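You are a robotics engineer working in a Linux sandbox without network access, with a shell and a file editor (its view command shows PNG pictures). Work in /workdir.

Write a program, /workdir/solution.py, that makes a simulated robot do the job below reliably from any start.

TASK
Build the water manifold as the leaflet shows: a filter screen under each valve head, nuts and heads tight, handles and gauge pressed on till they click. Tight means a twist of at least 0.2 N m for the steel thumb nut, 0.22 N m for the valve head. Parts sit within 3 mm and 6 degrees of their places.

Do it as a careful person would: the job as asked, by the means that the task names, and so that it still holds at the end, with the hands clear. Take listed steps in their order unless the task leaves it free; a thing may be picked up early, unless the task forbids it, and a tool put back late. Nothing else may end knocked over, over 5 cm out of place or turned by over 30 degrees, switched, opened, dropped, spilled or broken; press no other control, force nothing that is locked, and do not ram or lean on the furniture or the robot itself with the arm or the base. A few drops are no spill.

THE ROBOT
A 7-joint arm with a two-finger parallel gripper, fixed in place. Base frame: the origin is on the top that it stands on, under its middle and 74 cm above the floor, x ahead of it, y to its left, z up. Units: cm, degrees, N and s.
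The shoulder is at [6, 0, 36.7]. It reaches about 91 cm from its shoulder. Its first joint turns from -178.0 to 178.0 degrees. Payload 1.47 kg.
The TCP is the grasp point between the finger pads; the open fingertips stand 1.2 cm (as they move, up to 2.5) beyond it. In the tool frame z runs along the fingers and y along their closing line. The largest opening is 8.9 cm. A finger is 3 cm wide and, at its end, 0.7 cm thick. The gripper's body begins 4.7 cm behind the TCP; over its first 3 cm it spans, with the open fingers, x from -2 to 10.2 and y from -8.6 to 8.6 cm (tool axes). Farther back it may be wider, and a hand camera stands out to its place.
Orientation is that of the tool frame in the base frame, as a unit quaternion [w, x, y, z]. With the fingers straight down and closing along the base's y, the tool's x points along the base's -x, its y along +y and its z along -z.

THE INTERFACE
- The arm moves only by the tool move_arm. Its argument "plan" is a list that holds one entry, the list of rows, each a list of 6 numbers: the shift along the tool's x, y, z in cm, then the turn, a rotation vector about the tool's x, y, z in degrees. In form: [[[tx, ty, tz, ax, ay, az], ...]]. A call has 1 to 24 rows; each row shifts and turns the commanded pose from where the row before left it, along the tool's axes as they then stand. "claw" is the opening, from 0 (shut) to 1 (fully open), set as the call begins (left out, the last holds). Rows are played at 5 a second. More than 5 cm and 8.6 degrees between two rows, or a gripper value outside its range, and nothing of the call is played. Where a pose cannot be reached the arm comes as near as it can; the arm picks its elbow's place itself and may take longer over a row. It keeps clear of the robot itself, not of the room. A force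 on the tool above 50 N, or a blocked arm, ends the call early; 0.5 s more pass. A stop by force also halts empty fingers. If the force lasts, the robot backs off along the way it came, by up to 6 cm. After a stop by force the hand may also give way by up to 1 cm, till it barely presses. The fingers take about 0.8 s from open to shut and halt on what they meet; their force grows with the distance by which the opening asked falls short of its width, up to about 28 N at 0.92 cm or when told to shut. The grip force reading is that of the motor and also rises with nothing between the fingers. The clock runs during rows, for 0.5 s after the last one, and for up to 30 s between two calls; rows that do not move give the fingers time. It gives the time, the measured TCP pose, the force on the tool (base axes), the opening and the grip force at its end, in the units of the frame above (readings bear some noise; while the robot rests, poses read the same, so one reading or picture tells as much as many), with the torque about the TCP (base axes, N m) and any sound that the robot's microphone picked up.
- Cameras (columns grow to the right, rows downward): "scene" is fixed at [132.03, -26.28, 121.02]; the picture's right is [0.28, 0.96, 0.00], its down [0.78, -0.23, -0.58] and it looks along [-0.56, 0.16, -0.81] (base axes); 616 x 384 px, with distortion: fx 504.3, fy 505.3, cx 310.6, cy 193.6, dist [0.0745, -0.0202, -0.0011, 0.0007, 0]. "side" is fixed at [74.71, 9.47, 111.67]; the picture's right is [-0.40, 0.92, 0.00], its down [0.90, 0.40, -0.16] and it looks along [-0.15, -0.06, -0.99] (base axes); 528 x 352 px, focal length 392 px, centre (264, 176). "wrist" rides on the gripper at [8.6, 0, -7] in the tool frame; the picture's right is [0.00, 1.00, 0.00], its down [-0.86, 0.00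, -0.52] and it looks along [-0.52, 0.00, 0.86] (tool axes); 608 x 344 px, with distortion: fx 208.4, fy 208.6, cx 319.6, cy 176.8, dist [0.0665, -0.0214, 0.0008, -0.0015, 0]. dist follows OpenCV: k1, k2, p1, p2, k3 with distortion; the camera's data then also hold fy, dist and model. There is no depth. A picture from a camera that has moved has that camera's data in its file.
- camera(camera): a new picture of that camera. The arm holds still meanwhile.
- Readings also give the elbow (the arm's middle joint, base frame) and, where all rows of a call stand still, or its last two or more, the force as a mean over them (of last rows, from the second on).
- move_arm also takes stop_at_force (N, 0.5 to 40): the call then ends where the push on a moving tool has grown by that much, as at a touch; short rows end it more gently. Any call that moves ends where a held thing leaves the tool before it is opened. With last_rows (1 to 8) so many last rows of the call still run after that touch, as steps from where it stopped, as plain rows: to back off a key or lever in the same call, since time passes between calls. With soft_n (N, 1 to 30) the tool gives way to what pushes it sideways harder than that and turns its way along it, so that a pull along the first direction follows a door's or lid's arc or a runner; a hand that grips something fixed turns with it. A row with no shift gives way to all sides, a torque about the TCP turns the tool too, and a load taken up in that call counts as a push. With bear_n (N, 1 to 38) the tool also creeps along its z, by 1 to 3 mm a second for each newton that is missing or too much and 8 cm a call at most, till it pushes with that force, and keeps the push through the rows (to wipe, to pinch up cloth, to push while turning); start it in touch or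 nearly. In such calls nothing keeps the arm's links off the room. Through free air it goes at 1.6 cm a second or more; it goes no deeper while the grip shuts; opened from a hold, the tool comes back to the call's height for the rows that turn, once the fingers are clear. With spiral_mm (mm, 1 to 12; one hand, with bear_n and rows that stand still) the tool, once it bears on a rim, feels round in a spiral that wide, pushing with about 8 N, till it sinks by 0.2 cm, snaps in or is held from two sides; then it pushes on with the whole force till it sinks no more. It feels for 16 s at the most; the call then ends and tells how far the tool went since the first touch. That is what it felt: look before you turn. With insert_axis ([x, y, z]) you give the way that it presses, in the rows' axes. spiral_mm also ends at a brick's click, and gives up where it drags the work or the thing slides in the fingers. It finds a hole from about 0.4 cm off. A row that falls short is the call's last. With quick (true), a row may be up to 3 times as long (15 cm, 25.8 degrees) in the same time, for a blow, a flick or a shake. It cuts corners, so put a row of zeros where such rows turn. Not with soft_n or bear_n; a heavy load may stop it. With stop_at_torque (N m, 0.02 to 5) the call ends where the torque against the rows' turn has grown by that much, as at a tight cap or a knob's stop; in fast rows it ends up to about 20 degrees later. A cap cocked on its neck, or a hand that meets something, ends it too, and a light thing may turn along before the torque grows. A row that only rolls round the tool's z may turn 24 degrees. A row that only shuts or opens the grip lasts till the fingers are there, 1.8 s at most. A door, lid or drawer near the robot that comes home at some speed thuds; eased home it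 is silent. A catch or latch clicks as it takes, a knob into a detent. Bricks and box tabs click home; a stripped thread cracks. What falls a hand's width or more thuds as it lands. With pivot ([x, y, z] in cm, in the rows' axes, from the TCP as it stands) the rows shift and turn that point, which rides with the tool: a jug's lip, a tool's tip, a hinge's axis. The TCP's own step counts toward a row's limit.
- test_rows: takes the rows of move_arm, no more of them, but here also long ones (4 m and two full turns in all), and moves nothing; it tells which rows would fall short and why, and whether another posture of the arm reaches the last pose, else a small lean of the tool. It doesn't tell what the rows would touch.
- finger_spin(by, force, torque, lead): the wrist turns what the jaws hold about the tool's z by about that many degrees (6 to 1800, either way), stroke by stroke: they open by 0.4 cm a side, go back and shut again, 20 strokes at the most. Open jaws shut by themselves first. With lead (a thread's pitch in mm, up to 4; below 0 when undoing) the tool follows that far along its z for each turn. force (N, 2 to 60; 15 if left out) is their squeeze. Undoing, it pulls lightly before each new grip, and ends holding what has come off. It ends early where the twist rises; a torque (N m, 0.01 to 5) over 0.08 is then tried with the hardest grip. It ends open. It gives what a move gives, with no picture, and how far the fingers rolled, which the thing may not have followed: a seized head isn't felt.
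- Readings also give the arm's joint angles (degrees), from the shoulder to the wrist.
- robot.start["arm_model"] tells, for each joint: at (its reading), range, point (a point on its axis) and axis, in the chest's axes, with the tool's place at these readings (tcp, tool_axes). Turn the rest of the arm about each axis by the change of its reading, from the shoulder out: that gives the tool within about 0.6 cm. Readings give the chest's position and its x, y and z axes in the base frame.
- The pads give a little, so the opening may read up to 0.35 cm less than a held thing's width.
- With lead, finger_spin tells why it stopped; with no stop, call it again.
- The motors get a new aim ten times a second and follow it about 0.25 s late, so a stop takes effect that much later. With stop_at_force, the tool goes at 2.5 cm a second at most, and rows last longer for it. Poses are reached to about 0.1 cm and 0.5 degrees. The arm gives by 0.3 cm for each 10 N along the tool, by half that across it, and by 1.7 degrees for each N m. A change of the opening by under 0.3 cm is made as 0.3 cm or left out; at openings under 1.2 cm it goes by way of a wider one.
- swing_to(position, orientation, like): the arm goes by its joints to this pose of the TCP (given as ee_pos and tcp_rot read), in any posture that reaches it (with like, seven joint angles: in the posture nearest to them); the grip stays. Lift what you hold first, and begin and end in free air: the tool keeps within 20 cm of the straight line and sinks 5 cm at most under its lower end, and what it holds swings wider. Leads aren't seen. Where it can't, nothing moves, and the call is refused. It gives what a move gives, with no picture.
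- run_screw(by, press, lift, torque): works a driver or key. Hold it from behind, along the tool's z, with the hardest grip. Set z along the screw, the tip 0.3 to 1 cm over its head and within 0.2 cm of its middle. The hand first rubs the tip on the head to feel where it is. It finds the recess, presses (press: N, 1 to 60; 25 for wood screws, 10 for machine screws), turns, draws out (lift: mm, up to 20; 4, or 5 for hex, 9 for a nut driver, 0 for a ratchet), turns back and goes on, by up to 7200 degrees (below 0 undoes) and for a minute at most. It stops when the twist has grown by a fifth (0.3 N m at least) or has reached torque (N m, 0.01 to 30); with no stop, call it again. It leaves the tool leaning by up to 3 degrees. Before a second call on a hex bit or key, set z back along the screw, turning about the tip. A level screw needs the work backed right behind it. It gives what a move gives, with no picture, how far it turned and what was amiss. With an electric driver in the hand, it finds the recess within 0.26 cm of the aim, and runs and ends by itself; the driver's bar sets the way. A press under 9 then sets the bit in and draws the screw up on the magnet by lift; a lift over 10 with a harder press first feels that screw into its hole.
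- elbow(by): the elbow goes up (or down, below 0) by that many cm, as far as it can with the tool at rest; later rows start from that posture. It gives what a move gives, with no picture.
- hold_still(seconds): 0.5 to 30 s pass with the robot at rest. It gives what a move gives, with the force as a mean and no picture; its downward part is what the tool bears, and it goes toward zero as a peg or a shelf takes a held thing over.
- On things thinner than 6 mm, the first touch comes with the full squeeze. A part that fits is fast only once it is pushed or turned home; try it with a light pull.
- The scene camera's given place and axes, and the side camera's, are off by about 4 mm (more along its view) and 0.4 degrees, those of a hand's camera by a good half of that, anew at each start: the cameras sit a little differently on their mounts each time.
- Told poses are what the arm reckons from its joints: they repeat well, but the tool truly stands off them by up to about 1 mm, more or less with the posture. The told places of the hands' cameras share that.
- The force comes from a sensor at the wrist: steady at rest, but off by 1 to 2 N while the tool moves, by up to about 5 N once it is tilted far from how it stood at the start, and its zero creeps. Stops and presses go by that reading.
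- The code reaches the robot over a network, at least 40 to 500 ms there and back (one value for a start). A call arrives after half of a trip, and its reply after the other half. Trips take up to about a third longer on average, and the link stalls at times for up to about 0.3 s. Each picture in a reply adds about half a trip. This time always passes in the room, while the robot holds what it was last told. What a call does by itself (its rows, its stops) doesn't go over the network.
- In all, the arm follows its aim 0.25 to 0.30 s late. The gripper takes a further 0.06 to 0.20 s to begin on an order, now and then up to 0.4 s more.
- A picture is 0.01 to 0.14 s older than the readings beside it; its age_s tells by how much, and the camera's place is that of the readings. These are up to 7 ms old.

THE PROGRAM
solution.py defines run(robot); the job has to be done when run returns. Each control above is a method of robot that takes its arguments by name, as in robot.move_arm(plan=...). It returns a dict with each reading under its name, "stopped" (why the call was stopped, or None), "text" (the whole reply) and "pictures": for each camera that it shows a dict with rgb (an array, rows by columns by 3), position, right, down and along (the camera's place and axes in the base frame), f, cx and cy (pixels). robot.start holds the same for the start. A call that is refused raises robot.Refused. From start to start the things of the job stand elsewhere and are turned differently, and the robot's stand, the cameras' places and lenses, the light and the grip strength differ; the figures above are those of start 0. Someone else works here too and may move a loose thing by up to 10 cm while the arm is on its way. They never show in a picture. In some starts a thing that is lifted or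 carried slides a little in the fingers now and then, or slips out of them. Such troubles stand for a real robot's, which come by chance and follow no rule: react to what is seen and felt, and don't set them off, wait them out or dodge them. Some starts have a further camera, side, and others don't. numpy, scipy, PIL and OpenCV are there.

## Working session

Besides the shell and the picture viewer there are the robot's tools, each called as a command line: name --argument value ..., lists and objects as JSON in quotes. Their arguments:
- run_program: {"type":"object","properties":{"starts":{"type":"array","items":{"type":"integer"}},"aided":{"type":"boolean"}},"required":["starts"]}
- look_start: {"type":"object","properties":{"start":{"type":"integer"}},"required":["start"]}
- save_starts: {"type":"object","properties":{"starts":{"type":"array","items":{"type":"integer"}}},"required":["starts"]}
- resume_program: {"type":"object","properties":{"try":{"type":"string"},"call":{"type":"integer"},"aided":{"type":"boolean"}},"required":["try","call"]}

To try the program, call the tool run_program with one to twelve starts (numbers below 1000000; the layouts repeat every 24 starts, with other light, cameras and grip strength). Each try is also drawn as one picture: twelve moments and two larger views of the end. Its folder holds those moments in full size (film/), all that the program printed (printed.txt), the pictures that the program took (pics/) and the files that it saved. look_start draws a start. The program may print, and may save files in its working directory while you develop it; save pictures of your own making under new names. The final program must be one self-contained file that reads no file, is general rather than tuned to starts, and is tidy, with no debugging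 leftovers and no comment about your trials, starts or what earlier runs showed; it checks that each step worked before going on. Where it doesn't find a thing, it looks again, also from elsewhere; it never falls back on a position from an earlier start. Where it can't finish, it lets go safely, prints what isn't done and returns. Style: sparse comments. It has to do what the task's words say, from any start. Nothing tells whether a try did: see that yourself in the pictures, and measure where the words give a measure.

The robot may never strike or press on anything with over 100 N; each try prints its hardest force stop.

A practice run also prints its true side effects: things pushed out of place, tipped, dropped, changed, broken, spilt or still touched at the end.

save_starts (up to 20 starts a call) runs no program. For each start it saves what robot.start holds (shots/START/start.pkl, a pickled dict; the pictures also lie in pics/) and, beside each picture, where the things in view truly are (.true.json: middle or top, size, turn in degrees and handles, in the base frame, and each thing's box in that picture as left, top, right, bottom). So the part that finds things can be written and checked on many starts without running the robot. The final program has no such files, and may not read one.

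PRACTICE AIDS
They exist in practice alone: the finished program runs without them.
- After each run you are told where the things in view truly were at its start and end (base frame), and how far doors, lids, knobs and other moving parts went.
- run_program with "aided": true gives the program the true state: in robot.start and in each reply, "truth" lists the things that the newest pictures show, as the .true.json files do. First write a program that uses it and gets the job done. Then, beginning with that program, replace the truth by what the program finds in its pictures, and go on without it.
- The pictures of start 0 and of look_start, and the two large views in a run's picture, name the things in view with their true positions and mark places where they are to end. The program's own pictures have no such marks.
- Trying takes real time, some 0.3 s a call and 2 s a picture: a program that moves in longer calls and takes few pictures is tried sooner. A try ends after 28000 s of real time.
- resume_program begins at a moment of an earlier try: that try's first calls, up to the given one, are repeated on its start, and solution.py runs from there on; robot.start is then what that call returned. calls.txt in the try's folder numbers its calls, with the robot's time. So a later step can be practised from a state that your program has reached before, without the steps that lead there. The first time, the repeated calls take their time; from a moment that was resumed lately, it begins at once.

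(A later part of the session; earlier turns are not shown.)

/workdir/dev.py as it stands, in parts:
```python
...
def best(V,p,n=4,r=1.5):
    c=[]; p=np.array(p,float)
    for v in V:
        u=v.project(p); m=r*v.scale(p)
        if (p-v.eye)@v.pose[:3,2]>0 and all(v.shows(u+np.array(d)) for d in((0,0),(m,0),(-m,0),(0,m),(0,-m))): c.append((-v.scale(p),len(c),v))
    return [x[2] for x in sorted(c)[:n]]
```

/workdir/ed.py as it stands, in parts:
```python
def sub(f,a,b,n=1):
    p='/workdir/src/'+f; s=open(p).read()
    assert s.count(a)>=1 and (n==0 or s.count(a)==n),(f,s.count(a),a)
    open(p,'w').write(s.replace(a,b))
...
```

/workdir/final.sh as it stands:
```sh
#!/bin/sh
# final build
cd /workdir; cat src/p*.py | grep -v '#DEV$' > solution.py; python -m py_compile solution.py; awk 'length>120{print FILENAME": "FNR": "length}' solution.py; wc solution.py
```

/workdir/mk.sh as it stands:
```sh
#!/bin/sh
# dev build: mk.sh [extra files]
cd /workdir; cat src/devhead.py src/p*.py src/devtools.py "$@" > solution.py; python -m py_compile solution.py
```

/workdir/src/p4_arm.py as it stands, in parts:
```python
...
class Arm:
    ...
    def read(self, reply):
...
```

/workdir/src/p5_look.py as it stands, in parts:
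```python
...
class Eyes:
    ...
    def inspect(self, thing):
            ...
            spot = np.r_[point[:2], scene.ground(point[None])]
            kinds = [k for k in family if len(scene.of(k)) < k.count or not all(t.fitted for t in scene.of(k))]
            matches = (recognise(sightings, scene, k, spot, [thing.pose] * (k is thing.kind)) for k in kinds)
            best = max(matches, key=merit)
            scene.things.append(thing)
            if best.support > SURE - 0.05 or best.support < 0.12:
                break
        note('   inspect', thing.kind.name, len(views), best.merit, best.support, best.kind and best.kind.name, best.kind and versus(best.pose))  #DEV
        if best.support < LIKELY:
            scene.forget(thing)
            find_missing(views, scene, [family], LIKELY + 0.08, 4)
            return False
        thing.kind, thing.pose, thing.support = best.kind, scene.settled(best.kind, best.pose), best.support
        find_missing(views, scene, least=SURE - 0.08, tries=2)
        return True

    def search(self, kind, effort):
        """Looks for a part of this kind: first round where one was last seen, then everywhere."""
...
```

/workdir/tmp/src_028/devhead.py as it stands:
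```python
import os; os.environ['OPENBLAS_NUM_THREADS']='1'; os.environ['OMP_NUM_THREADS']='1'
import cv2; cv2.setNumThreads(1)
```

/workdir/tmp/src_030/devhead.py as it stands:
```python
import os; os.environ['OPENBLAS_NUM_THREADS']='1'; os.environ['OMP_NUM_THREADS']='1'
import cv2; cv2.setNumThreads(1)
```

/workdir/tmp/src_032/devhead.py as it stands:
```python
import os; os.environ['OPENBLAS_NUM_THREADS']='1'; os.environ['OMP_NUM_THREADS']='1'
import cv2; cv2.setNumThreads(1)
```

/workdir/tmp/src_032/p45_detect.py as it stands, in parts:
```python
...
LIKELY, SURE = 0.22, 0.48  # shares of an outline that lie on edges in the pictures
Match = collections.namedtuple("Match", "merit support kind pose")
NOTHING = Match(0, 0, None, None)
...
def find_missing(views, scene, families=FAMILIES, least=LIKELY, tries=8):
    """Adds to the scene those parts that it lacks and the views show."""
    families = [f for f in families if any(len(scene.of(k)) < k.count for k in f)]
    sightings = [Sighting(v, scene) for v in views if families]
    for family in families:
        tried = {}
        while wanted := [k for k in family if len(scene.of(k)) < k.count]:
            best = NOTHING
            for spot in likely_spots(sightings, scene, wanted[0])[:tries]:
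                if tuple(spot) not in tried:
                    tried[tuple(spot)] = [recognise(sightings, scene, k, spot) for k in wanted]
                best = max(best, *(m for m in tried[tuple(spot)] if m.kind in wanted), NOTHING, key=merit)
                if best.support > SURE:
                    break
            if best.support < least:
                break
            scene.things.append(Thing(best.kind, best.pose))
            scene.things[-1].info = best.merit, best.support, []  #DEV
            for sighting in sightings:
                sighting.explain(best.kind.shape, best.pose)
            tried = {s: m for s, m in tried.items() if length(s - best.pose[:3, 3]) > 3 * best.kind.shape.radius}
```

```bash
cd /workdir && cat > tmp/e3.py <<'E'
from ed import *
sub('p45_detect.py','''Match = collections''','''LEAST_MERIT = 0.006
Match = collections''')
sub('p45_detect.py','if best.support < least:','if best.support < least or best.merit < LEAST_MERIT:')
sub('p5_look.py','if best.support < LIKELY:','if best.support < LIKELY or best.merit < LEAST_MERIT:')
E
./py.sh tmp/e3.py; cat > tmp/e2.py <<'E'
import numpy as np,glob,re,collections
for p in sorted(glob.glob('runs/01[78]*/log.txt')+glob.glob('runs/02[2-8]*/log.txt')+glob.glob('runs/03*/log.txt')):
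    L=open(p).read().split('\n')
    for i,l in enumerate(L):
        if 'slipped out' in l:
            s=next(x for x in L[i::-1] if ' shut t' in x); f=lambda x:np.array(list(map(float,re.search(r'B \[(.*?)\]',x).group(1).split())))
            nx=next((x for x in L[i:] if ' plan ' in x),''); m=re.search(r'at \[(.*?)\] (.*)',nx)
            print(p.split('/')[1][1:].replace('_start','_'),l.split('TROUBLE the ')[1].split(' slip')[0],'after',L[i-1].split()[1],'moved',(f(l)-f(s)).round(),'at',f(l).round(),'found',m and np.array(list(map(float,m.group(1).split()))).round(),m and m.group(2))
E
python tmp/e2.py | sed 's/  */ /g'
```

```text
17_3 valve head after shut moved [0. 0. 5.] at [ 35. -13. 9.] found [ 35. -13. 4.] 0.0
18_15 valve head after hold moved [-59. 18. 5.] at [-22. 7. 9.] found [ 38. -11. 3.] 109.99
18_21 valve head after hold moved [1. 9. 5.] at [29. -7. 9.] found [ 45. -10. 2.] 90.0
18_7 valve head after hold moved [-29. -11. 5.] at [-21. 0. 10.] found [20. -9. 3.] 90.0
18_9 valve head after shut moved [ 0. -0. 5.] at [31. -6. 9.] found [36. 2. 3.] 90.0
22_13 thumb nut after shut moved [-0. 0. 5.] at [-21. 5. 9.] found [-21. 5. 2.] 0.0
22_20 thumb nut after travel moved [-11. 9. 11.] at [10. 0. 15.] found None None
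23_16 valve head after shut moved [-0. -0. 3.] at [40. 4. 8.] found [ 42. -20. 2.] 122.77
24_20 valve head after shut moved [0. 0. 5.] at [ 26. -18. 9.] found [ 36. -20. 1.] 107.88
27_57 cold bar after travel moved [21. -8. 12.] at [-9. -3. 16.] found [-17. -1. 5.] 11.31
27_57 cold bar after shut moved [-0. 0. 5.] at [-18. -0. 11.] found [-17. -3. 4.] 11.6
28_48 blue handle after travel moved [-11. -16. 9.] at [ 33. -13. 12.] found [47. -9. 1.] 180.0
28_58 cold bar after shut moved [ 0. -0. 5.] at [-29. 2. 9.] found [-29. 2. 3.] 0.0
28_58 cold bar after shut moved [-0. -0. 5.] at [-29. 2. 10.] found [-29. 1. 3.] 21.99
28_58 valve head after travel moved [-15. -9. 8.] at [21. -3. 12.] found [ 22. -13. 3.] 107.62
28_58 valve head after shut moved [ 0. -0. 5.] at [ 22. -13. 9.] found [ 23. -12. 3.] 107.14
28_58 red handle after shut moved [-0. 0. 5.] at [22. -0. 9.] found [21. -0. 2.] 0.0
28_69 clamp bar after shut moved [0. 0. 2.] at [-35. -14. 7.] found [-35. -14. 2.] 0.0
28_70 hot bar after shut moved [ 0. -0. 5.] at [-29. 10. 10.] found [-29. 10. 3.] 0.0
28_70 valve head after shut moved [-0. 0. 5.] at [ 7. 13. 9.] found [19. -9. 3.] 90.0
30_100 thumb nut after travel moved [17. -9. 11.] at [-11. 0. 15.] found [-18. 3. 2.] 0.0
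30_60 valve head after shut moved [-0. 0. 5.] at [36. -3. 9.] found [ 27. -10. 3.] 90.0
30_60 valve head after shut moved [-0. 0. 5.] at [ 35. -17. 9.] found [ 35. -17. 3.] 108.5
30_60 valve head after shut moved [-0. 0. 5.] at [ 35. -12. 9.] found [ 35. -12. 4.] 0.0
30_65 hot bar after travel moved [23. -5. 11.] at [-7. 5. 15.] found [-16. 5. 4.] 53.03
30_67 clamp bar after shut moved [0. 0. 5.] at [-36. -6. 10.] found [-34. -6. 2.] 0.0
30_68 valve head after shut moved [0. 0. 5.] at [ 37. -20. 9.] found [45. -6. 2.] 109.45
30_68 valve head after shut moved [-0. -0. 5.] at [ 23. -13. 9.] found [ 23. -13. 4.] 0.0
30_68 blue handle after shut moved [0. 0. 5.] at [35. -0. 9.] found [35. -0. 2.] 0.0
31_49 gauge after shut moved [ 0. -0. 5.] at [-21. -16. 11.] found [-21. -16. 3.] 0.0
32_120 valve head after travel moved [-12. 4. 10.] at [ 8. -6. 15.] found [ 31. -11. 3.] 90.0
32_121 clamp bar after shut moved [-0. -0. 5.] at [-38. -6. 9.] found [-42. -14. 2.] 10.0
32_122 hot bar after shut moved [0. 0. 5.] at [-37. 9. 9.] found [-36. 9. 3.] 0.0
32_122 hot bar after shut moved [0. 0. 5.] at [-37. 9. 10.] found [-36. 9. 3.] 0.0
32_124 valve head after travel moved [ 8. -5. 5.] at [-22. 2. 10.] found [ 37. -18. 3.] 90.0
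32_129 clamp bar after travel moved [17. 2. 9.] at [-23. -6. 14.] found [-32. -10. 2.] 90.0
32_129 valve head after hold moved [ 5. -7. 2.] at [ 36. -13. 7.] found [ 25. -16. 3.] 90.0
32_130 valve head after travel moved [-10. 7. 8.] at [ 31. -11. 12.] found [46. -2. 2.] 90.0
32_131 valve head after shut moved [-0. -0. 5.] at [ 23. -12. 9.] found [26. -1. 3.] 90.0
32_131 valve head after shut moved [0. 0. 5.] at [ 31. -13. 9.] found [ 31. -13. 4.] 0.0
```

```bash
cd /workdir && ./final.sh && ./mk.sh
```

```text
  2093  12645 102196 solution.py
```

run_program --starts '[132,133,134,135,136,137,138,139,140,141,142,143]'

```text
start 132: the program ran to its end; ended at 1822 s after 541 calls; force stops 0; side effects: none; picture: runs/033_start132/film.png
truly, at the start (base frame, cm): manifold bracket middle [49.3, 3.9, 4.5], turned 129.0 degrees; hot water bar middle [60.0, -25.1, 3.4], turned 129.0 degrees; cold water bar middle [66.2, -20.1, 3.4], turned 129.0 degrees; clamp bar middle [78.4, -22.3, 1.9], turned 25.0 degrees; clamp bar middle [78.9, -16.0, 1.9], turned -141.0 degrees; filter screen middle [32.5, 3.0, 2.5], turned -46.0 degrees; filter screen middle [44.7, 36.9, 2.5], turned -87.0 degrees; filter screen middle [54.9, 29.9, 0.7], turned -49.0 degrees; filter screen middle [29.1, 37.8, 2.5], turned 30.0 degrees; steel thumb nut middle [76.1, -3.8, 2.1], turned -138.0 degrees; steel thumb nut middle [69.4, -3.7, 2.1], turned -57.0 degrees; valve head middle [40.1, 31.4, 2.8], turned -101.0 degrees; valve head middle [45.1, 24.3, 2.8], turned 3.0 degrees; valve head middle [40.1, 18.3, 2.8], turned -139.0 degrees; valve head middle [39.8, 41.8, 2.8], turned 55.0 degrees; red valve handle middle [34.2, 15.6, 2.1], turned 111.0 degrees
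truly, at the end (base frame, cm): manifold bracket middle [49.3, 3.8, 4.5], turned 129.0 degrees; hot water bar middle [45.9, 1.1, 4.6], turned 129.0 degrees; cold water bar middle [52.8, 6.6, 4.6], turned 129.0 degrees; clamp bar middle [55.4, -4.6, 6.1], turned -51.0 degrees; clamp bar middle [42.4, 11.5, 6.1], turned 129.0 degrees; filter screen middle [48.9, 10.5, 6.7], turned -109.0 degrees; filter screen middle [48.9, -3.5, 6.7], turned 87.0 degrees; filter screen middle [55.9, 2.0, 6.7], turned -10.0 degrees; steel thumb nut middle [55.4, -4.5, 7.7], turned 162.0 degrees; steel thumb nut middle [42.4, 11.5, 7.7], turned -68.0 degrees; valve head middle [49.0, 10.5, 8.2], turned -78.0 degrees; valve head middle [48.9, -3.5, 8.2], turned 28.0 degrees; valve head middle [42.1, 5.0, 8.2], turned -93.0 degrees; valve head middle [55.9, 2.0, 8.2], turned -138.0 degrees; red valve handle middle [42.1, 5.0, 10.5], turned 100.0 degrees; red valve handle middle [48.9, -3.5, 10.5], turned 84.0 degrees
Fitted: hot bar
Fitted: cold bar
Fitted: clamp bar
Fitted: clamp bar
Fitted: thumb nut
Fitted: thumb nut
Fitted: filter screen
Fitted: filter screen
Fitted: filter screen
Fitted: filter screen
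Fitted: valve head
Fitted: valve head
Fitted: valve head
Fitted: valve head
Fitted: red handle
Fitted: red handle
Fitted: blue handle
Fitted: blue handle
Fitted: gauge
The manifold is built.

start 133: the program ran to its end; ended at 1882 s after 539 calls; force stops 0; side effects: none; picture: runs/033_start133/film.png
truly, at the start (base frame, cm): manifold bracket middle [51.1, 6.3, 4.5], turned 140.0 degrees; hot water bar middle [67.0, -20.1, 3.4], turned 140.0 degrees; cold water bar middle [72.2, -14.0, 3.4], turned 140.0 degrees; clamp bar middle [80.6, -11.3, 1.9], turned -130.0 degrees; clamp bar middle [83.8, -7.5, 1.9], turned -130.0 degrees; filter screen middle [44.1, 34.2, 2.5], turned -130.0 degrees; filter screen middle [33.2, 29.6, 2.5], turned -170.0 degrees; filter screen middle [40.2, 25.1, 2.5], turned 130.0 degrees; filter screen middle [17.3, 30.0, 2.5], turned -1.0 degrees; steel thumb nut middle [52.6, -12.2, 2.1], turned 99.0 degrees; steel thumb nut middle [74.7, 8.3, 2.1], turned 174.0 degrees; valve head middle [61.1, 20.2, 2.8], turned 110.0 degrees; valve head middle [39.4, 39.8, 2.5], turned -40.0 degrees; valve head middle [31.8, 49.2, 1.6], turned -118.0 degrees; valve head middle [21.1, 43.4, 1.4], turned 155.0 degrees; red valve handle middle [21.5, 17.0, 2.1], turned 63.0 degrees
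truly, at the end (base frame, cm): manifold bracket middle [51.1, 6.3, 4.5], turned 140.0 degrees; hot water bar middle [48.3, 3.0, 4.6], turned 140.0 degrees; cold water bar middle [54.0, 9.7, 4.6], turned 140.0 degrees; clamp bar middle [43.0, 12.6, 6.1], turned 140.0 degrees; clamp bar middle [58.7, -0.7, 6.1], turned 140.0 degrees; filter screen middle [52.2, -1.0, 6.7], turned 150.0 degrees; filter screen middle [57.9, 5.8, 6.7], turned -56.0 degrees; steel thumb nut middle [42.9, 12.5, 7.7], turned 104.0 degrees; steel thumb nut middle [58.7, -0.7, 7.7], turned 178.0 degrees; valve head middle [43.8, 6.1, 8.2], turned -142.0 degrees; valve head middle [52.2, -1.0, 8.2], turned -145.0 degrees; valve head middle [49.5, 12.8, 8.2], turned -70.0 degrees; valve head middle [57.9, 5.8, 8.2], turned 37.0 degrees; red valve handle middle [52.2, -1.0, 10.5], turned 20.0 degrees; red valve handle middle [43.8, 6.1, 10.5], turned -57.0 degrees; blue valve handle middle [49.5, 12.8, 10.5], turned -114.0 degrees
Fitted: hot bar
Fitted: cold bar
Fitted: clamp bar
Fitted: clamp bar
Fitted: thumb nut
Fitted: thumb nut
Fitted: filter screen
Fitted: filter screen
Fitted: filter screen
Fitted: filter screen
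Fitted: valve head
Fitted: valve head
Fitted: valve head
Fitted: valve head
Fitted: red handle
Fitted: red handle
Fitted: blue handle
Fitted: blue handle
Fitted: gauge
The manifold is built.

start 134: the program ran to its end; ended at 1902 s after 655 calls; force stops 1, the hardest at 58 N; side effects: none; picture: runs/033_start134/film.png
truly, at the start (base frame, cm): manifold bracket middle [34.7, -30.0, 4.5], turned 92.0 degrees; hot water bar middle [25.6, -59.5, 3.4], turned 92.0 degrees; cold water bar middle [33.6, -59.3, 3.4], turned 92.0 degrees; clamp bar middle [41.2, -63.9, 1.9], turned -178.0 degrees; clamp bar middle [49.1, -69.7, 1.9], turned 175.0 degrees; filter screen middle [53.1, 5.1, 1.3], turned 105.0 degrees; filter screen middle [20.5, -23.6, 2.5], turned 40.0 degrees; filter screen middle [19.6, -0.9, 2.5], turned 90.0 degrees; filter screen middle [45.3, 16.1, 1.3], turned -97.0 degrees; steel thumb nut middle [54.7, -56.7, 1.2], turned -86.0 degrees; steel thumb nut middle [54.4, -35.2, 1.2], turned 102.0 degrees; valve head middle [48.5, -14.7, 2.8], turned -178.0 degrees; valve head middle [36.3, 0.2, 2.8], turned -163.0 degrees; valve head middle [49.4, -29.8, 2.8], turned 63.0 degrees; valve head middle [29.8, 9.2, 2.8], turned -150.0 degrees; red valve handle middle [25.2, -11.8, 2.1], turned 92.0 degrees
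truly, at the end (base frame, cm): manifold bracket middle [34.6, -30.0, 4.5], turned 92.0 degrees; hot water bar middle [30.3, -30.2, 4.6], turned 92.0 degrees; cold water bar middle [39.1, -30.0, 4.6], turned 92.0 degrees; clamp bar middle [34.4, -40.3, 6.1], turned -88.0 degrees; clamp bar middle [33.9, -19.8, 6.1], turned 92.0 degrees; steel thumb nut middle [34.5, -40.3, 7.7], turned -101.0 degrees; steel thumb nut middle [33.8, -19.8, 7.7], turned -13.0 degrees; valve head middle [29.9, -35.8, 8.2], turned 47.0 degrees; valve head middle [38.4, -24.5, 8.2], turned -62.0 degrees; valve head middle [29.6, -24.8, 8.2], turned 49.0 degrees; valve head middle [38.7, -35.5, 8.2], turned -72.0 degrees; red valve handle middle [29.6, -24.8, 10.5], turned 64.0 degrees; red valve handle middle [29.9, -35.8, 10.5], turned 16.0 degrees; blue valve handle middle [38.4, -24.5, 10.5], turned 62.0 degrees; blue valve handle middle [38.8, -35.5, 10.5], turned -73.0 degrees; pressure gauge middle [38.6, -30.0, 7.5], turned -71.0 degrees
Fitted: hot bar
Fitted: cold bar
Trying again: the clamp bar isn't where it was
Fitted: clamp bar
Fitted: clamp bar
Fitted: thumb nut
Fitted: thumb nut
Fitted: filter screen
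Fitted: filter screen
Fitted: filter screen
Fitted: filter screen
Fitted: valve head
Fitted: valve head
Fitted: valve head
Fitted: valve head
Fitted: red handle
Trying again: the red handle slipped out of the fingers
Fitted: red handle
Fitted: blue handle
Fitted: blue handle
Fitted: gauge
The manifold is built.

start 135: the program ran to its end; ended at 1639 s after 541 calls; force stops 0; side effects: none; picture: runs/033_start135/film.png
truly, at the start (base frame, cm): manifold bracket middle [33.1, -30.6, 4.5], turned 92.0 degrees; hot water bar middle [24.2, -60.1, 3.4], turned 92.0 degrees; cold water bar middle [32.1, -59.8, 3.4], turned 92.0 degrees; clamp bar middle [41.9, -61.1, 1.9], turned -113.0 degrees; clamp bar middle [45.7, -72.6, 1.8], turned 26.0 degrees; filter screen middle [51.0, -44.7, 2.5], turned -55.0 degrees; filter screen middle [20.2, -17.0, 2.5], turned -105.0 degrees; filter screen middle [39.3, 0.8, 2.5], turned -150.0 degrees; filter screen middle [37.0, 4.6, 2.5], turned 52.0 degrees; steel thumb nut middle [50.8, -54.1, 2.1], turned -101.0 degrees; steel thumb nut middle [45.4, -38.5, 2.1], turned 23.0 degrees; valve head middle [45.8, -32.4, 2.8], turned 93.0 degrees; valve head middle [50.8, -15.6, 2.1], turned -86.0 degrees; valve head middle [46.6, -5.6, 2.8], turned -91.0 degrees; valve head middle [42.0, 6.9, 2.8], turned -41.0 degrees; red valve handle middle [26.3, -11.6, 2.1], turned 2.0 degrees
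truly, at the end (base frame, cm): manifold bracket middle [33.1, -30.6, 4.5], turned 92.0 degrees; hot water bar middle [28.7, -30.7, 4.6], turned 92.0 degrees; cold water bar middle [37.5, -30.5, 4.6], turned 92.0 degrees; clamp bar middle [32.1, -20.3, 6.1], turned -88.0 degrees; clamp bar middle [33.0, -40.9, 6.1], turned -88.0 degrees; filter screen middle [28.4, -36.2, 6.7], turned -115.0 degrees; filter screen middle [36.8, -25.0, 6.7], turned 172.0 degrees; filter screen middle [37.2, -36.0, 6.7], turned -9.0 degrees; steel thumb nut middle [33.0, -40.9, 7.7], turned -102.0 degrees; steel thumb nut middle [32.2, -20.3, 7.7], turned 9.0 degrees; valve head middle [28.0, -25.2, 8.2], turned 168.0 degrees; valve head middle [28.4, -36.2, 8.2], turned -65.0 degrees; valve head middle [36.7, -25.0, 8.2], turned -125.0 degrees; valve head middle [37.2, -36.0, 8.2], turned 171.0 degrees; red valve handle middle [28.0, -25.2, 10.5], turned -13.0 degrees; red valve handle middle [28.4, -36.2, 10.5], turned 61.0 degrees
Fitted: hot bar
Fitted: cold bar
Fitted: clamp bar
Fitted: clamp bar
Fitted: thumb nut
Fitted: thumb nut
Fitted: filter screen
Fitted: filter screen
Fitted: filter screen
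Fitted: filter screen
Fitted: valve head
Fitted: valve head
Fitted: valve head
Fitted: valve head
Fitted: red handle
Fitted: red handle
Fitted: blue handle
Fitted: blue handle
Fitted: gauge
The manifold is built.

start 136: the program ran to its end; ended at 1650 s after 572 calls; force stops 0; side effects: none; picture: runs/033_start136/film.png
truly, at the start (base frame, cm): manifold bracket middle [50.4, 2.0, 4.5], turned 136.0 degrees; hot water bar middle [64.5, -25.4, 3.4], turned 136.0 degrees; cold water bar middle [70.0, -19.7, 3.4], turned 136.0 degrees; clamp bar middle [78.7, -17.6, 1.9], turned -134.0 degrees; clamp bar middle [83.5, -13.2, 1.9], turned 44.0 degrees; filter screen middle [61.3, 15.5, 2.5], turned 79.0 degrees; filter screen middle [32.0, 28.9, 2.5], turned -154.0 degrees; filter screen middle [37.3, 25.7, 2.5], turned -3.0 degrees; filter screen middle [27.2, 41.4, 1.3], turned -69.0 degrees; steel thumb nut middle [75.1, -3.8, 2.1], turned 90.0 degrees; steel thumb nut middle [59.7, 10.9, 2.1], turned 146.0 degrees; valve head middle [30.4, 3.8, 2.8], turned -161.0 degrees; valve head middle [41.5, 27.9, 2.8], turned -88.0 degrees; valve head middle [33.5, 45.2, 1.7], turned 152.0 degrees; valve head middle [17.3, 26.3, 2.8], turned -106.0 degrees; red valve handle middle [34.4, 11.3, 2.1], turned -134.0 degrees
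truly, at the end (base frame, cm): manifold bracket middle [50.3, 2.0, 4.5], turned 136.0 degrees; hot water bar middle [47.4, -1.1, 4.6], turned 136.0 degrees; cold water bar middle [53.5, 5.2, 4.6], turned 136.0 degrees; clamp bar middle [42.6, 8.8, 6.1], turned 136.0 degrees; clamp bar middle [57.5, -5.4, 6.1], turned -44.0 degrees; filter screen middle [43.0, 2.3, 6.7], turned 18.0 degrees; filter screen middle [49.1, 8.6, 6.7], turned 133.0 degrees; filter screen middle [51.0, -5.3, 6.7], turned -14.0 degrees; filter screen middle [57.1, 0.9, 6.7], turned 126.0 degrees; steel thumb nut middle [57.4, -5.5, 7.7], turned -10.0 degrees; steel thumb nut middle [42.6, 8.8, 7.7], turned 135.0 degrees; valve head middle [43.0, 2.3, 8.2], turned 34.0 degrees; valve head middle [51.0, -5.3, 8.2], turned -82.0 degrees; valve head middle [57.1, 1.0, 8.2], turned 92.0 degrees; valve head middle [49.2, 8.6, 8.2], turned -72.0 degrees; red valve handle middle [43.0, 2.3, 10.5], turned -148.0 degrees
Fitted: hot bar
Fitted: cold bar
Fitted: clamp bar
Fitted: clamp bar
Fitted: thumb nut
Fitted: thumb nut
Fitted: filter screen
Fitted: filter screen
Fitted: filter screen
Fitted: filter screen
Fitted: valve head
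Fitted: valve head
Fitted: valve head
Fitted: valve head
Fitted: red handle
Fitted: red handle
Fitted: blue handle
Fitted: blue handle
Fitted: gauge
The manifold is built.

start 137: the program ran to its end; ended at 1805 s after 658 calls; force stops 0; side effects: none; picture: runs/033_start137/film.png
truly, at the start (base frame, cm): manifold bracket middle [56.2, 0.2, 4.5], turned 134.0 degrees; hot water bar middle [69.4, -27.7, 3.4], turned 134.0 degrees; cold water bar middle [75.1, -22.2, 3.4], turned 134.0 degrees; clamp bar middle [83.8, -20.4, 1.9], turned -136.0 degrees; clamp bar middle [85.3, -15.1, 1.9], turned -140.0 degrees; filter screen middle [48.0, 21.4, 2.5], turned -113.0 degrees; filter screen middle [45.7, 35.6, 2.5], turned -119.0 degrees; filter screen middle [44.6, 19.7, 2.5], turned 74.0 degrees; filter screen middle [28.4, 33.1, 1.3], turned 123.0 degrees; steel thumb nut middle [84.0, -5.5, 2.1], turned 145.0 degrees; steel thumb nut middle [74.8, -5.5, 2.1], turned 2.0 degrees; valve head middle [45.3, -8.2, 2.8], turned 53.0 degrees; valve head middle [59.4, 21.7, 2.8], turned 150.0 degrees; valve head middle [48.5, 30.0, 2.8], turned 140.0 degrees; valve head middle [40.3, 39.0, 2.8], turned 22.0 degrees; red valve handle middle [39.1, 10.2, 2.1], turned -54.0 degrees
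truly, at the end (base frame, cm): manifold bracket middle [56.1, 0.1, 4.5], turned 134.0 degrees; hot water bar middle [53.0, -2.9, 4.6], turned 134.0 degrees; cold water bar middle [59.3, 3.2, 4.6], turned 134.0 degrees; clamp bar middle [62.9, -7.7, 6.1], turned 134.0 degrees; clamp bar middle [48.7, 7.2, 6.1], turned 134.0 degrees; filter screen middle [48.9, 0.7, 6.7], turned -161.0 degrees; filter screen middle [55.2, 6.8, 6.7], turned 172.0 degrees; filter screen middle [62.8, -1.1, 6.7], turned 94.0 degrees; steel thumb nut middle [62.9, -7.6, 7.7], turned 151.0 degrees; steel thumb nut middle [48.6, 7.2, 7.7], turned 61.0 degrees; valve head middle [62.8, -1.2, 8.2], turned 92.0 degrees; valve head middle [48.8, 0.7, 8.2], turned -143.0 degrees; valve head middle [56.5, -7.2, 8.2], turned -150.0 degrees; valve head middle [55.1, 6.8, 8.2], turned -69.0 degrees; red valve handle middle [48.8, 0.7, 10.5], turned -76.0 degrees; red valve handle middle [56.5, -7.2, 10.5], turned 134.0 degrees
Fitted: hot bar
Fitted: cold bar
Fitted: clamp bar
Fitted: clamp bar
Fitted: thumb nut
Trying again: the thumb nut slipped out of the fingers
Fitted: thumb nut
Fitted: filter screen
Fitted: filter screen
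Fitted: filter screen
Fitted: filter screen
Trying again: the valve head slipped out of the fingers
Fitted: valve head
Fitted: valve head
Fitted: valve head
Fitted: valve head
Fitted: red handle
Fitted: red handle
Fitted: blue handle
Fitted: blue handle
Fitted: gauge
The manifold is built.

start 138: the program ran to its end; ended at 1704 s after 594 calls; force stops 0; side effects: none; picture: runs/033_start138/film.png
truly, at the start (base frame, cm): manifold bracket middle [34.7, -29.6, 4.5], turned 94.0 degrees; hot water bar middle [26.7, -59.4, 3.4], turned 94.0 degrees; cold water bar middle [34.7, -58.9, 3.4], turned 94.0 degrees; clamp bar middle [40.0, -60.1, 1.9], turned -5.0 degrees; clamp bar middle [51.1, -59.7, 1.9], turned -18.0 degrees; filter screen middle [50.1, 3.1, 2.5], turned 109.0 degrees; filter screen middle [51.6, -30.4, 2.5], turned 21.0 degrees; filter screen middle [43.5, 1.0, 2.5], turned 129.0 degrees; filter screen middle [30.8, 15.5, 1.3], turned -31.0 degrees; steel thumb nut middle [48.9, -48.2, 2.1], turned 60.0 degrees; steel thumb nut middle [49.5, -38.2, 2.1], turned 120.0 degrees; valve head middle [39.3, -9.0, 2.8], turned -87.0 degrees; valve head middle [30.6, -13.0, 2.8], turned 174.0 degrees; valve head middle [21.4, -23.6, 2.8], turned 17.0 degrees; valve head middle [34.0, 11.0, 2.8], turned 83.0 degrees; red valve handle middle [22.1, -7.6, 2.1], turned -57.0 degrees
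truly, at the end (base frame, cm): manifold bracket middle [34.6, -29.7, 4.5], turned 94.0 degrees; hot water bar middle [30.2, -30.0, 4.6], turned 94.0 degrees; cold water bar middle [39.0, -29.4, 4.6], turned 94.0 degrees; clamp bar middle [33.4, -19.5, 6.1], turned 94.0 degrees; clamp bar middle [34.8, -40.0, 6.1], turned -86.0 degrees; filter screen middle [38.1, -23.9, 6.7], turned -165.0 degrees; filter screen middle [29.3, -24.5, 6.7], turned -16.0 degrees; filter screen middle [30.1, -35.5, 6.7], turned 72.0 degrees; filter screen middle [38.8, -34.9, 6.7], turned -55.0 degrees; steel thumb nut middle [34.8, -40.0, 7.7], turned -24.0 degrees; steel thumb nut middle [33.4, -19.4, 7.7], turned 87.0 degrees; valve head middle [38.1, -23.9, 8.2], turned -133.0 degrees; valve head middle [30.1, -35.5, 8.2], turned -131.0 degrees; valve head middle [29.3, -24.5, 8.2], turned -129.0 degrees; valve head middle [38.9, -34.9, 8.2], turned -74.0 degrees; red valve handle middle [29.3, -24.5, 10.5], turned -70.0 degrees
Fitted: hot bar
Fitted: cold bar
Fitted: clamp bar
Fitted: clamp bar
Fitted: thumb nut
Fitted: thumb nut
Fitted: filter screen
Fitted: filter screen
Fitted: filter screen
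Fitted: filter screen
Fitted: valve head
Fitted: valve head
Trying again: the valve head slipped out of the fingers
Fitted: valve head
Fitted: valve head
Fitted: red handle
Fitted: red handle
Fitted: blue handle
Fitted: blue handle
Fitted: gauge
The manifold is built.

start 139: the program ran to its end; ended at 1683 s after 586 calls; force stops 0; side effects: none; picture: runs/033_start139/film.png
truly, at the start (base frame, cm): manifold bracket middle [48.9, 0.3, 4.5], turned 136.0 degrees; hot water bar middle [63.1, -27.0, 3.4], turned 136.0 degrees; cold water bar middle [68.7, -21.3, 3.4], turned 136.0 degrees; clamp bar middle [77.3, -19.2, 1.9], turned -134.0 degrees; clamp bar middle [84.7, -15.6, 1.9], turned -80.0 degrees; filter screen middle [33.5, 40.5, 1.3], turned 115.0 degrees; filter screen middle [18.1, 7.4, 1.3], turned 101.0 degrees; filter screen middle [50.0, 18.1, 2.5], turned -151.0 degrees; filter screen middle [23.6, 39.4, 0.7], turned -154.0 degrees; steel thumb nut middle [75.8, -1.3, 2.1], turned 46.0 degrees; steel thumb nut middle [68.0, -1.3, 2.1], turned -66.0 degrees; valve head middle [29.2, 21.7, 2.8], turned -45.0 degrees; valve head middle [38.7, 32.3, 2.8], turned -153.0 degrees; valve head middle [45.9, 25.1, 2.8], turned 143.0 degrees; valve head middle [20.4, 33.6, 1.4], turned -8.0 degrees; red valve handle middle [25.3, 3.9, 2.1], turned 41.0 degrees
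truly, at the end (base frame, cm): manifold bracket middle [48.8, 0.3, 4.5], turned 136.0 degrees; hot water bar middle [45.8, -2.8, 4.6], turned 136.0 degrees; cold water bar middle [51.9, 3.6, 4.6], turned 136.0 degrees; clamp bar middle [41.2, 7.1, 6.1], turned 136.0 degrees; clamp bar middle [56.0, -7.1, 6.1], turned -44.0 degrees; filter screen middle [55.6, -0.6, 6.7], turned -145.0 degrees; steel thumb nut middle [55.9, -7.2, 7.7], turned 88.0 degrees; steel thumb nut middle [41.0, 7.1, 7.7], turned -58.0 degrees; valve head middle [49.4, -7.0, 8.2], turned -146.0 degrees; valve head middle [47.6, 7.0, 8.2], turned -131.0 degrees; valve head middle [41.5, 0.6, 8.2], turned 34.0 degrees; valve head middle [55.5, -0.6, 8.2], turned 40.0 degrees; red valve handle middle [41.5, 0.6, 10.5], turned 17.0 degrees; red valve handle middle [49.4, -7.0, 10.5], turned 31.0 degrees; blue valve handle middle [47.6, 7.0, 10.5], turned 136.0 degrees; blue valve handle middle [55.5, -0.6, 10.5], turned 31.0 degrees
Fitted: hot bar
Fitted: cold bar
Fitted: clamp bar
Fitted: clamp bar
Fitted: thumb nut
Fitted: thumb nut
Fitted: filter screen
Fitted: filter screen
Fitted: filter screen
Fitted: filter screen
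Fitted: valve head
Fitted: valve head
Fitted: valve head
Fitted: valve head
Fitted: red handle
Fitted: red handle
Fitted: blue handle
Fitted: blue handle
Fitted: gauge
The manifold is built.

start 140: the program ran to its end; ended at 1936 s after 625 calls; force stops 0; side effects: none; picture: runs/033_start140/film.png
truly, at the start (base frame, cm): manifold bracket middle [53.7, -1.7, 4.5], turned 132.0 degrees; hot water bar middle [65.9, -30.1, 3.4], turned 132.0 degrees; cold water bar middle [71.9, -24.7, 3.4], turned 132.0 degrees; clamp bar middle [80.6, -23.2, 1.9], turned -138.0 degrees; clamp bar middle [84.3, -19.9, 1.9], turned -138.0 degrees; filter screen middle [36.5, 25.6, 2.5], turned -155.0 degrees; filter screen middle [55.5, 17.7, 2.5], turned -133.0 degrees; filter screen middle [62.1, 8.8, 2.5], turned -153.0 degrees; filter screen middle [20.8, 26.2, 1.3], turned 74.0 degrees; steel thumb nut middle [75.0, -4.8, 2.1], turned 171.0 degrees; steel thumb nut middle [68.3, 6.3, 2.1], turned -147.0 degrees; valve head middle [49.7, 29.6, 2.6], turned -53.0 degrees; valve head middle [44.1, 38.5, 1.4], turned 100.0 degrees; valve head middle [34.8, 19.4, 2.8], turned -67.0 degrees; valve head middle [28.0, 35.4, 1.4], turned 131.0 degrees; red valve handle middle [33.0, 11.7, 2.1], turned -29.0 degrees
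truly, at the end (base frame, cm): manifold bracket middle [53.7, -1.7, 4.5], turned 132.0 degrees; hot water bar middle [50.4, -4.6, 4.6], turned 132.0 degrees; cold water bar middle [57.0, 1.2, 4.6], turned 132.0 degrees; clamp bar middle [46.3, 5.5, 6.1], turned 132.0 degrees; clamp bar middle [60.1, -9.7, 6.1], turned 132.0 degrees; steel thumb nut middle [46.4, 5.5, 7.7], turned -118.0 degrees; steel thumb nut middle [60.2, -9.7, 7.7], turned 149.0 degrees; valve head middle [52.9, 4.9, 8.2], turned -69.0 degrees; valve head middle [60.3, -3.2, 8.2], turned -91.0 degrees; valve head middle [53.7, -9.1, 8.2], turned 95.0 degrees; valve head middle [46.3, -0.9, 8.2], turned 93.0 degrees; red valve handle middle [46.3, -0.9, 10.5], turned -49.0 degrees; red valve handle middle [53.7, -9.1, 10.5], turned -138.0 degrees; blue valve handle middle [52.9, 5.0, 10.5], turned -78.0 degrees; blue valve handle middle [60.3, -3.2, 10.5], turned -167.0 degrees; pressure gauge middle [56.6, 0.9, 7.5], turned -107.0 degrees
Fitted: hot bar
Fitted: cold bar
Fitted: clamp bar
Fitted: clamp bar
Fitted: thumb nut
Fitted: thumb nut
Fitted: filter screen
Fitted: filter screen
Fitted: filter screen
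Fitted: filter screen
Trying again: the valve head isn't where it was
Fitted: valve head
Fitted: valve head
Fitted: valve head
Fitted: valve head
Fitted: red handle
Fitted: red handle
Fitted: blue handle
Fitted: blue handle
Fitted: gauge
The manifold is built.

start 141: the program ran to its end; ended at 1860 s after 619 calls; force stops 0; side effects: none; picture: runs/033_start141/film.png
truly, at the start (base frame, cm): manifold bracket middle [52.2, 5.8, 4.5], turned 134.0 degrees; hot water bar middle [65.3, -22.2, 3.4], turned 134.0 degrees; cold water bar middle [71.0, -16.6, 3.4], turned 134.0 degrees; clamp bar middle [77.2, -12.6, 1.9], turned 41.0 degrees; clamp bar middle [86.7, -10.0, 1.9], turned 18.0 degrees; filter screen middle [65.3, 16.4, 2.5], turned 107.0 degrees; filter screen middle [43.8, 45.1, 0.7], turned -45.0 degrees; filter screen middle [54.5, 30.6, 0.7], turned -46.0 degrees; filter screen middle [29.3, 33.9, 2.5], turned -39.0 degrees; steel thumb nut middle [65.4, -31.1, 1.2], turned -46.0 degrees; steel thumb nut middle [71.1, 5.4, 2.1], turned -94.0 degrees; valve head middle [66.3, 9.6, 2.8], turned -49.0 degrees; valve head middle [43.4, 36.8, 2.8], turned 122.0 degrees; valve head middle [38.3, 27.0, 2.8], turned -16.0 degrees; valve head middle [28.4, 44.8, 1.6], turned -72.0 degrees; red valve handle middle [32.9, 12.9, 2.1], turned 134.0 degrees
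truly, at the end (base frame, cm): manifold bracket middle [52.2, 5.7, 4.5], turned 134.0 degrees; hot water bar middle [49.1, 2.8, 4.6], turned 134.0 degrees; cold water bar middle [55.5, 8.8, 4.6], turned 133.0 degrees; clamp bar middle [44.7, 12.8, 6.1], turned -47.0 degrees; clamp bar middle [59.0, -2.0, 6.1], turned 133.0 degrees; filter screen middle [58.9, 4.4, 6.7], turned 159.0 degrees; filter screen middle [52.5, -1.6, 6.7], turned 43.0 degrees; filter screen middle [51.3, 12.4, 6.7], turned -67.0 degrees; steel thumb nut middle [58.9, -2.1, 7.7], turned -144.0 degrees; steel thumb nut middle [44.7, 12.9, 7.7], turned -156.0 degrees; valve head middle [44.9, 6.4, 8.2], turned -14.0 degrees; valve head middle [51.3, 12.4, 8.2], turned -74.0 degrees; valve head middle [52.5, -1.6, 8.2], turned -29.0 degrees; valve head middle [58.9, 4.4, 8.2], turned -135.0 degrees; red valve handle middle [44.9, 6.4, 10.5], turned 119.0 degrees; red valve handle middle [52.5, -1.6, 10.5], turned -73.0 degrees
Fitted: hot bar
Fitted: cold bar
Fitted: clamp bar
Trying again: the clamp bar doesn't sit well in the jaws
Fitted: clamp bar
Fitted: thumb nut
Fitted: thumb nut
Fitted: filter screen
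Fitted: filter screen
Fitted: filter screen
Fitted: filter screen
Fitted: valve head
Fitted: valve head
Fitted: valve head
Fitted: valve head
Fitted: red handle
Fitted: red handle
Fitted: blue handle
Fitted: blue handle
Fitted: gauge
The manifold is built.

start 142: the program ran to its end; ended at 1759 s after 590 calls; force stops 0; side effects: none; picture: runs/033_start142/film.png
truly, at the start (base frame, cm): manifold bracket middle [52.4, 11.8, 4.4], turned 137.0 degrees; hot water bar middle [67.0, -15.4, 3.3], turned 137.0 degrees; cold water bar middle [72.4, -9.5, 3.3], turned 137.0 degrees; clamp bar middle [81.0, -9.8, 1.9], turned -128.0 degrees; clamp bar middle [84.4, -3.7, 1.9], turned -133.0 degrees; filter screen middle [44.9, 37.8, 2.5], turned -156.0 degrees; filter screen middle [35.1, 31.1, 2.5], turned -5.0 degrees; filter screen middle [29.1, 10.5, 0.7], turned 139.0 degrees; filter screen middle [22.0, 44.9, 1.3], turned 99.0 degrees; steel thumb nut middle [48.7, -1.3, 2.1], turned -52.0 degrees; steel thumb nut middle [69.3, 14.1, 2.1], turned -161.0 degrees; valve head middle [38.3, 6.6, 2.8], turned -106.0 degrees; valve head middle [44.0, 31.4, 2.8], turned -118.0 degrees; valve head middle [54.3, 33.6, 2.8], turned -171.0 degrees; valve head middle [27.3, 48.3, 2.0], turned 43.0 degrees; red valve handle middle [32.6, 16.3, 2.1], turned 13.0 degrees
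truly, at the end (base frame, cm): manifold bracket middle [52.3, 11.7, 4.4], turned 137.0 degrees; hot water bar middle [49.4, 8.5, 4.6], turned 137.0 degrees; cold water bar middle [55.4, 14.9, 4.6], turned 137.0 degrees; clamp bar middle [59.5, 4.4, 6.1], turned 137.0 degrees; clamp bar middle [44.4, 18.3, 6.1], turned 137.0 degrees; filter screen middle [53.0, 4.4, 6.7], turned 28.0 degrees; filter screen middle [59.1, 10.8, 6.7], turned 83.0 degrees; steel thumb nut middle [44.4, 18.4, 7.7], turned -49.0 degrees; steel thumb nut middle [59.6, 4.4, 7.7], turned 168.0 degrees; valve head middle [45.0, 11.9, 8.2], turned -10.0 degrees; valve head middle [53.0, 4.4, 8.2], turned -149.0 degrees; valve head middle [51.0, 18.3, 8.2], turned -176.0 degrees; valve head middle [59.1, 10.8, 8.2], turned -72.0 degrees; red valve handle middle [45.0, 11.9, 10.5], turned -12.0 degrees; red valve handle middle [53.0, 4.4, 10.5], turned 122.0 degrees; blue valve handle middle [51.0, 18.3, 10.5], turned 107.0 degrees
Trying again: the hot bar slipped out of the fingers
Fitted: hot bar
Fitted: cold bar
Fitted: clamp bar
Fitted: clamp bar
Fitted: thumb nut
Fitted: thumb nut
Fitted: filter screen
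Fitted: filter screen
Fitted: filter screen
Fitted: filter screen
Fitted: valve head
Fitted: valve head
Fitted: valve head
Fitted: valve head
Fitted: red handle
Fitted: red handle
Fitted: blue handle
Fitted: blue handle
Fitted: gauge
The manifold is built.

start 143: the program ran to its end; ended at 2167 s after 683 calls; force stops 0; side effects: none; picture: runs/033_start143/film.png
truly, at the start (base frame, cm): manifold bracket middle [48.6, -7.4, 4.5], turned 136.0 degrees; hot water bar middle [62.8, -34.8, 3.4], turned 136.0 degrees; cold water bar middle [78.6, -37.9, 3.0], turned -36.0 degrees; clamp bar middle [76.9, -27.0, 1.9], turned -134.0 degrees; clamp bar middle [80.4, -23.4, 1.9], turned -134.0 degrees; filter screen middle [49.9, 15.3, 2.5], turned -126.0 degrees; filter screen middle [46.8, 18.4, 2.5], turned -124.0 degrees; filter screen middle [59.3, 1.4, 2.5], turned 160.0 degrees; filter screen middle [33.6, 29.3, 2.5], turned 6.0 degrees; steel thumb nut middle [70.2, -6.7, 2.1], turned -73.0 degrees; steel thumb nut middle [78.4, -12.5, 2.1], turned 7.0 degrees; valve head middle [36.0, 6.1, 3.7], turned 136.0 degrees; valve head middle [38.2, 12.4, 2.8], turned 144.0 degrees; valve head middle [40.0, 21.3, 2.8], turned -149.0 degrees; valve head middle [21.1, 13.4, 2.8], turned 41.0 degrees; red valve handle middle [31.1, 0.4, 2.1], turned -150.0 degrees
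truly, at the end (base frame, cm): manifold bracket middle [48.6, -7.5, 4.5], turned 136.0 degrees; hot water bar middle [45.7, -10.6, 4.6], turned 136.0 degrees; cold water bar middle [51.8, -4.3, 4.6], turned 136.0 degrees; clamp bar middle [40.9, -0.8, 6.1], turned 135.0 degrees; clamp bar middle [55.8, -15.0, 6.1], turned 136.0 degrees; filter screen middle [49.2, -14.7, 6.7], turned -161.0 degrees; filter screen middle [47.4, -0.9, 6.7], turned -148.0 degrees; steel thumb nut middle [40.9, -0.7, 7.7], turned 176.0 degrees; steel thumb nut middle [55.7, -15.0, 7.7], turned -67.0 degrees; valve head middle [41.3, -7.2, 8.2], turned 93.0 degrees; valve head middle [49.2, -14.8, 8.2], turned 130.0 degrees; valve head middle [47.4, -0.9, 8.2], turned -87.0 degrees; valve head middle [55.4, -8.5, 8.2], turned -27.0 degrees; red valve handle middle [41.3, -7.2, 10.5], turned 180.0 degrees; red valve handle middle [49.2, -14.8, 10.5], turned -29.0 degrees; blue valve handle middle [47.4, -0.9, 10.5], turned 121.0 degrees
Fitted: hot bar
Trying again: the cold bar slipped out of the fingers
Trying again: the fingers don't get round the cold bar
Fitted: cold bar
Fitted: clamp bar
Trying again: the clamp bar slipped out of the fingers
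Trying again: the clamp bar slipped out of the fingers
Fitted: clamp bar
Fitted: thumb nut
Fitted: thumb nut
Fitted: filter screen
Fitted: filter screen
Fitted: filter screen
Fitted: filter screen
Fitted: valve head
Fitted: valve head
Fitted: valve head
Trying again: the valve head slipped out of the fingers
Fitted: valve head
Fitted: red handle
Fitted: red handle
Fitted: blue handle
Fitted: blue handle
Fitted: gauge
The manifold is built.
```

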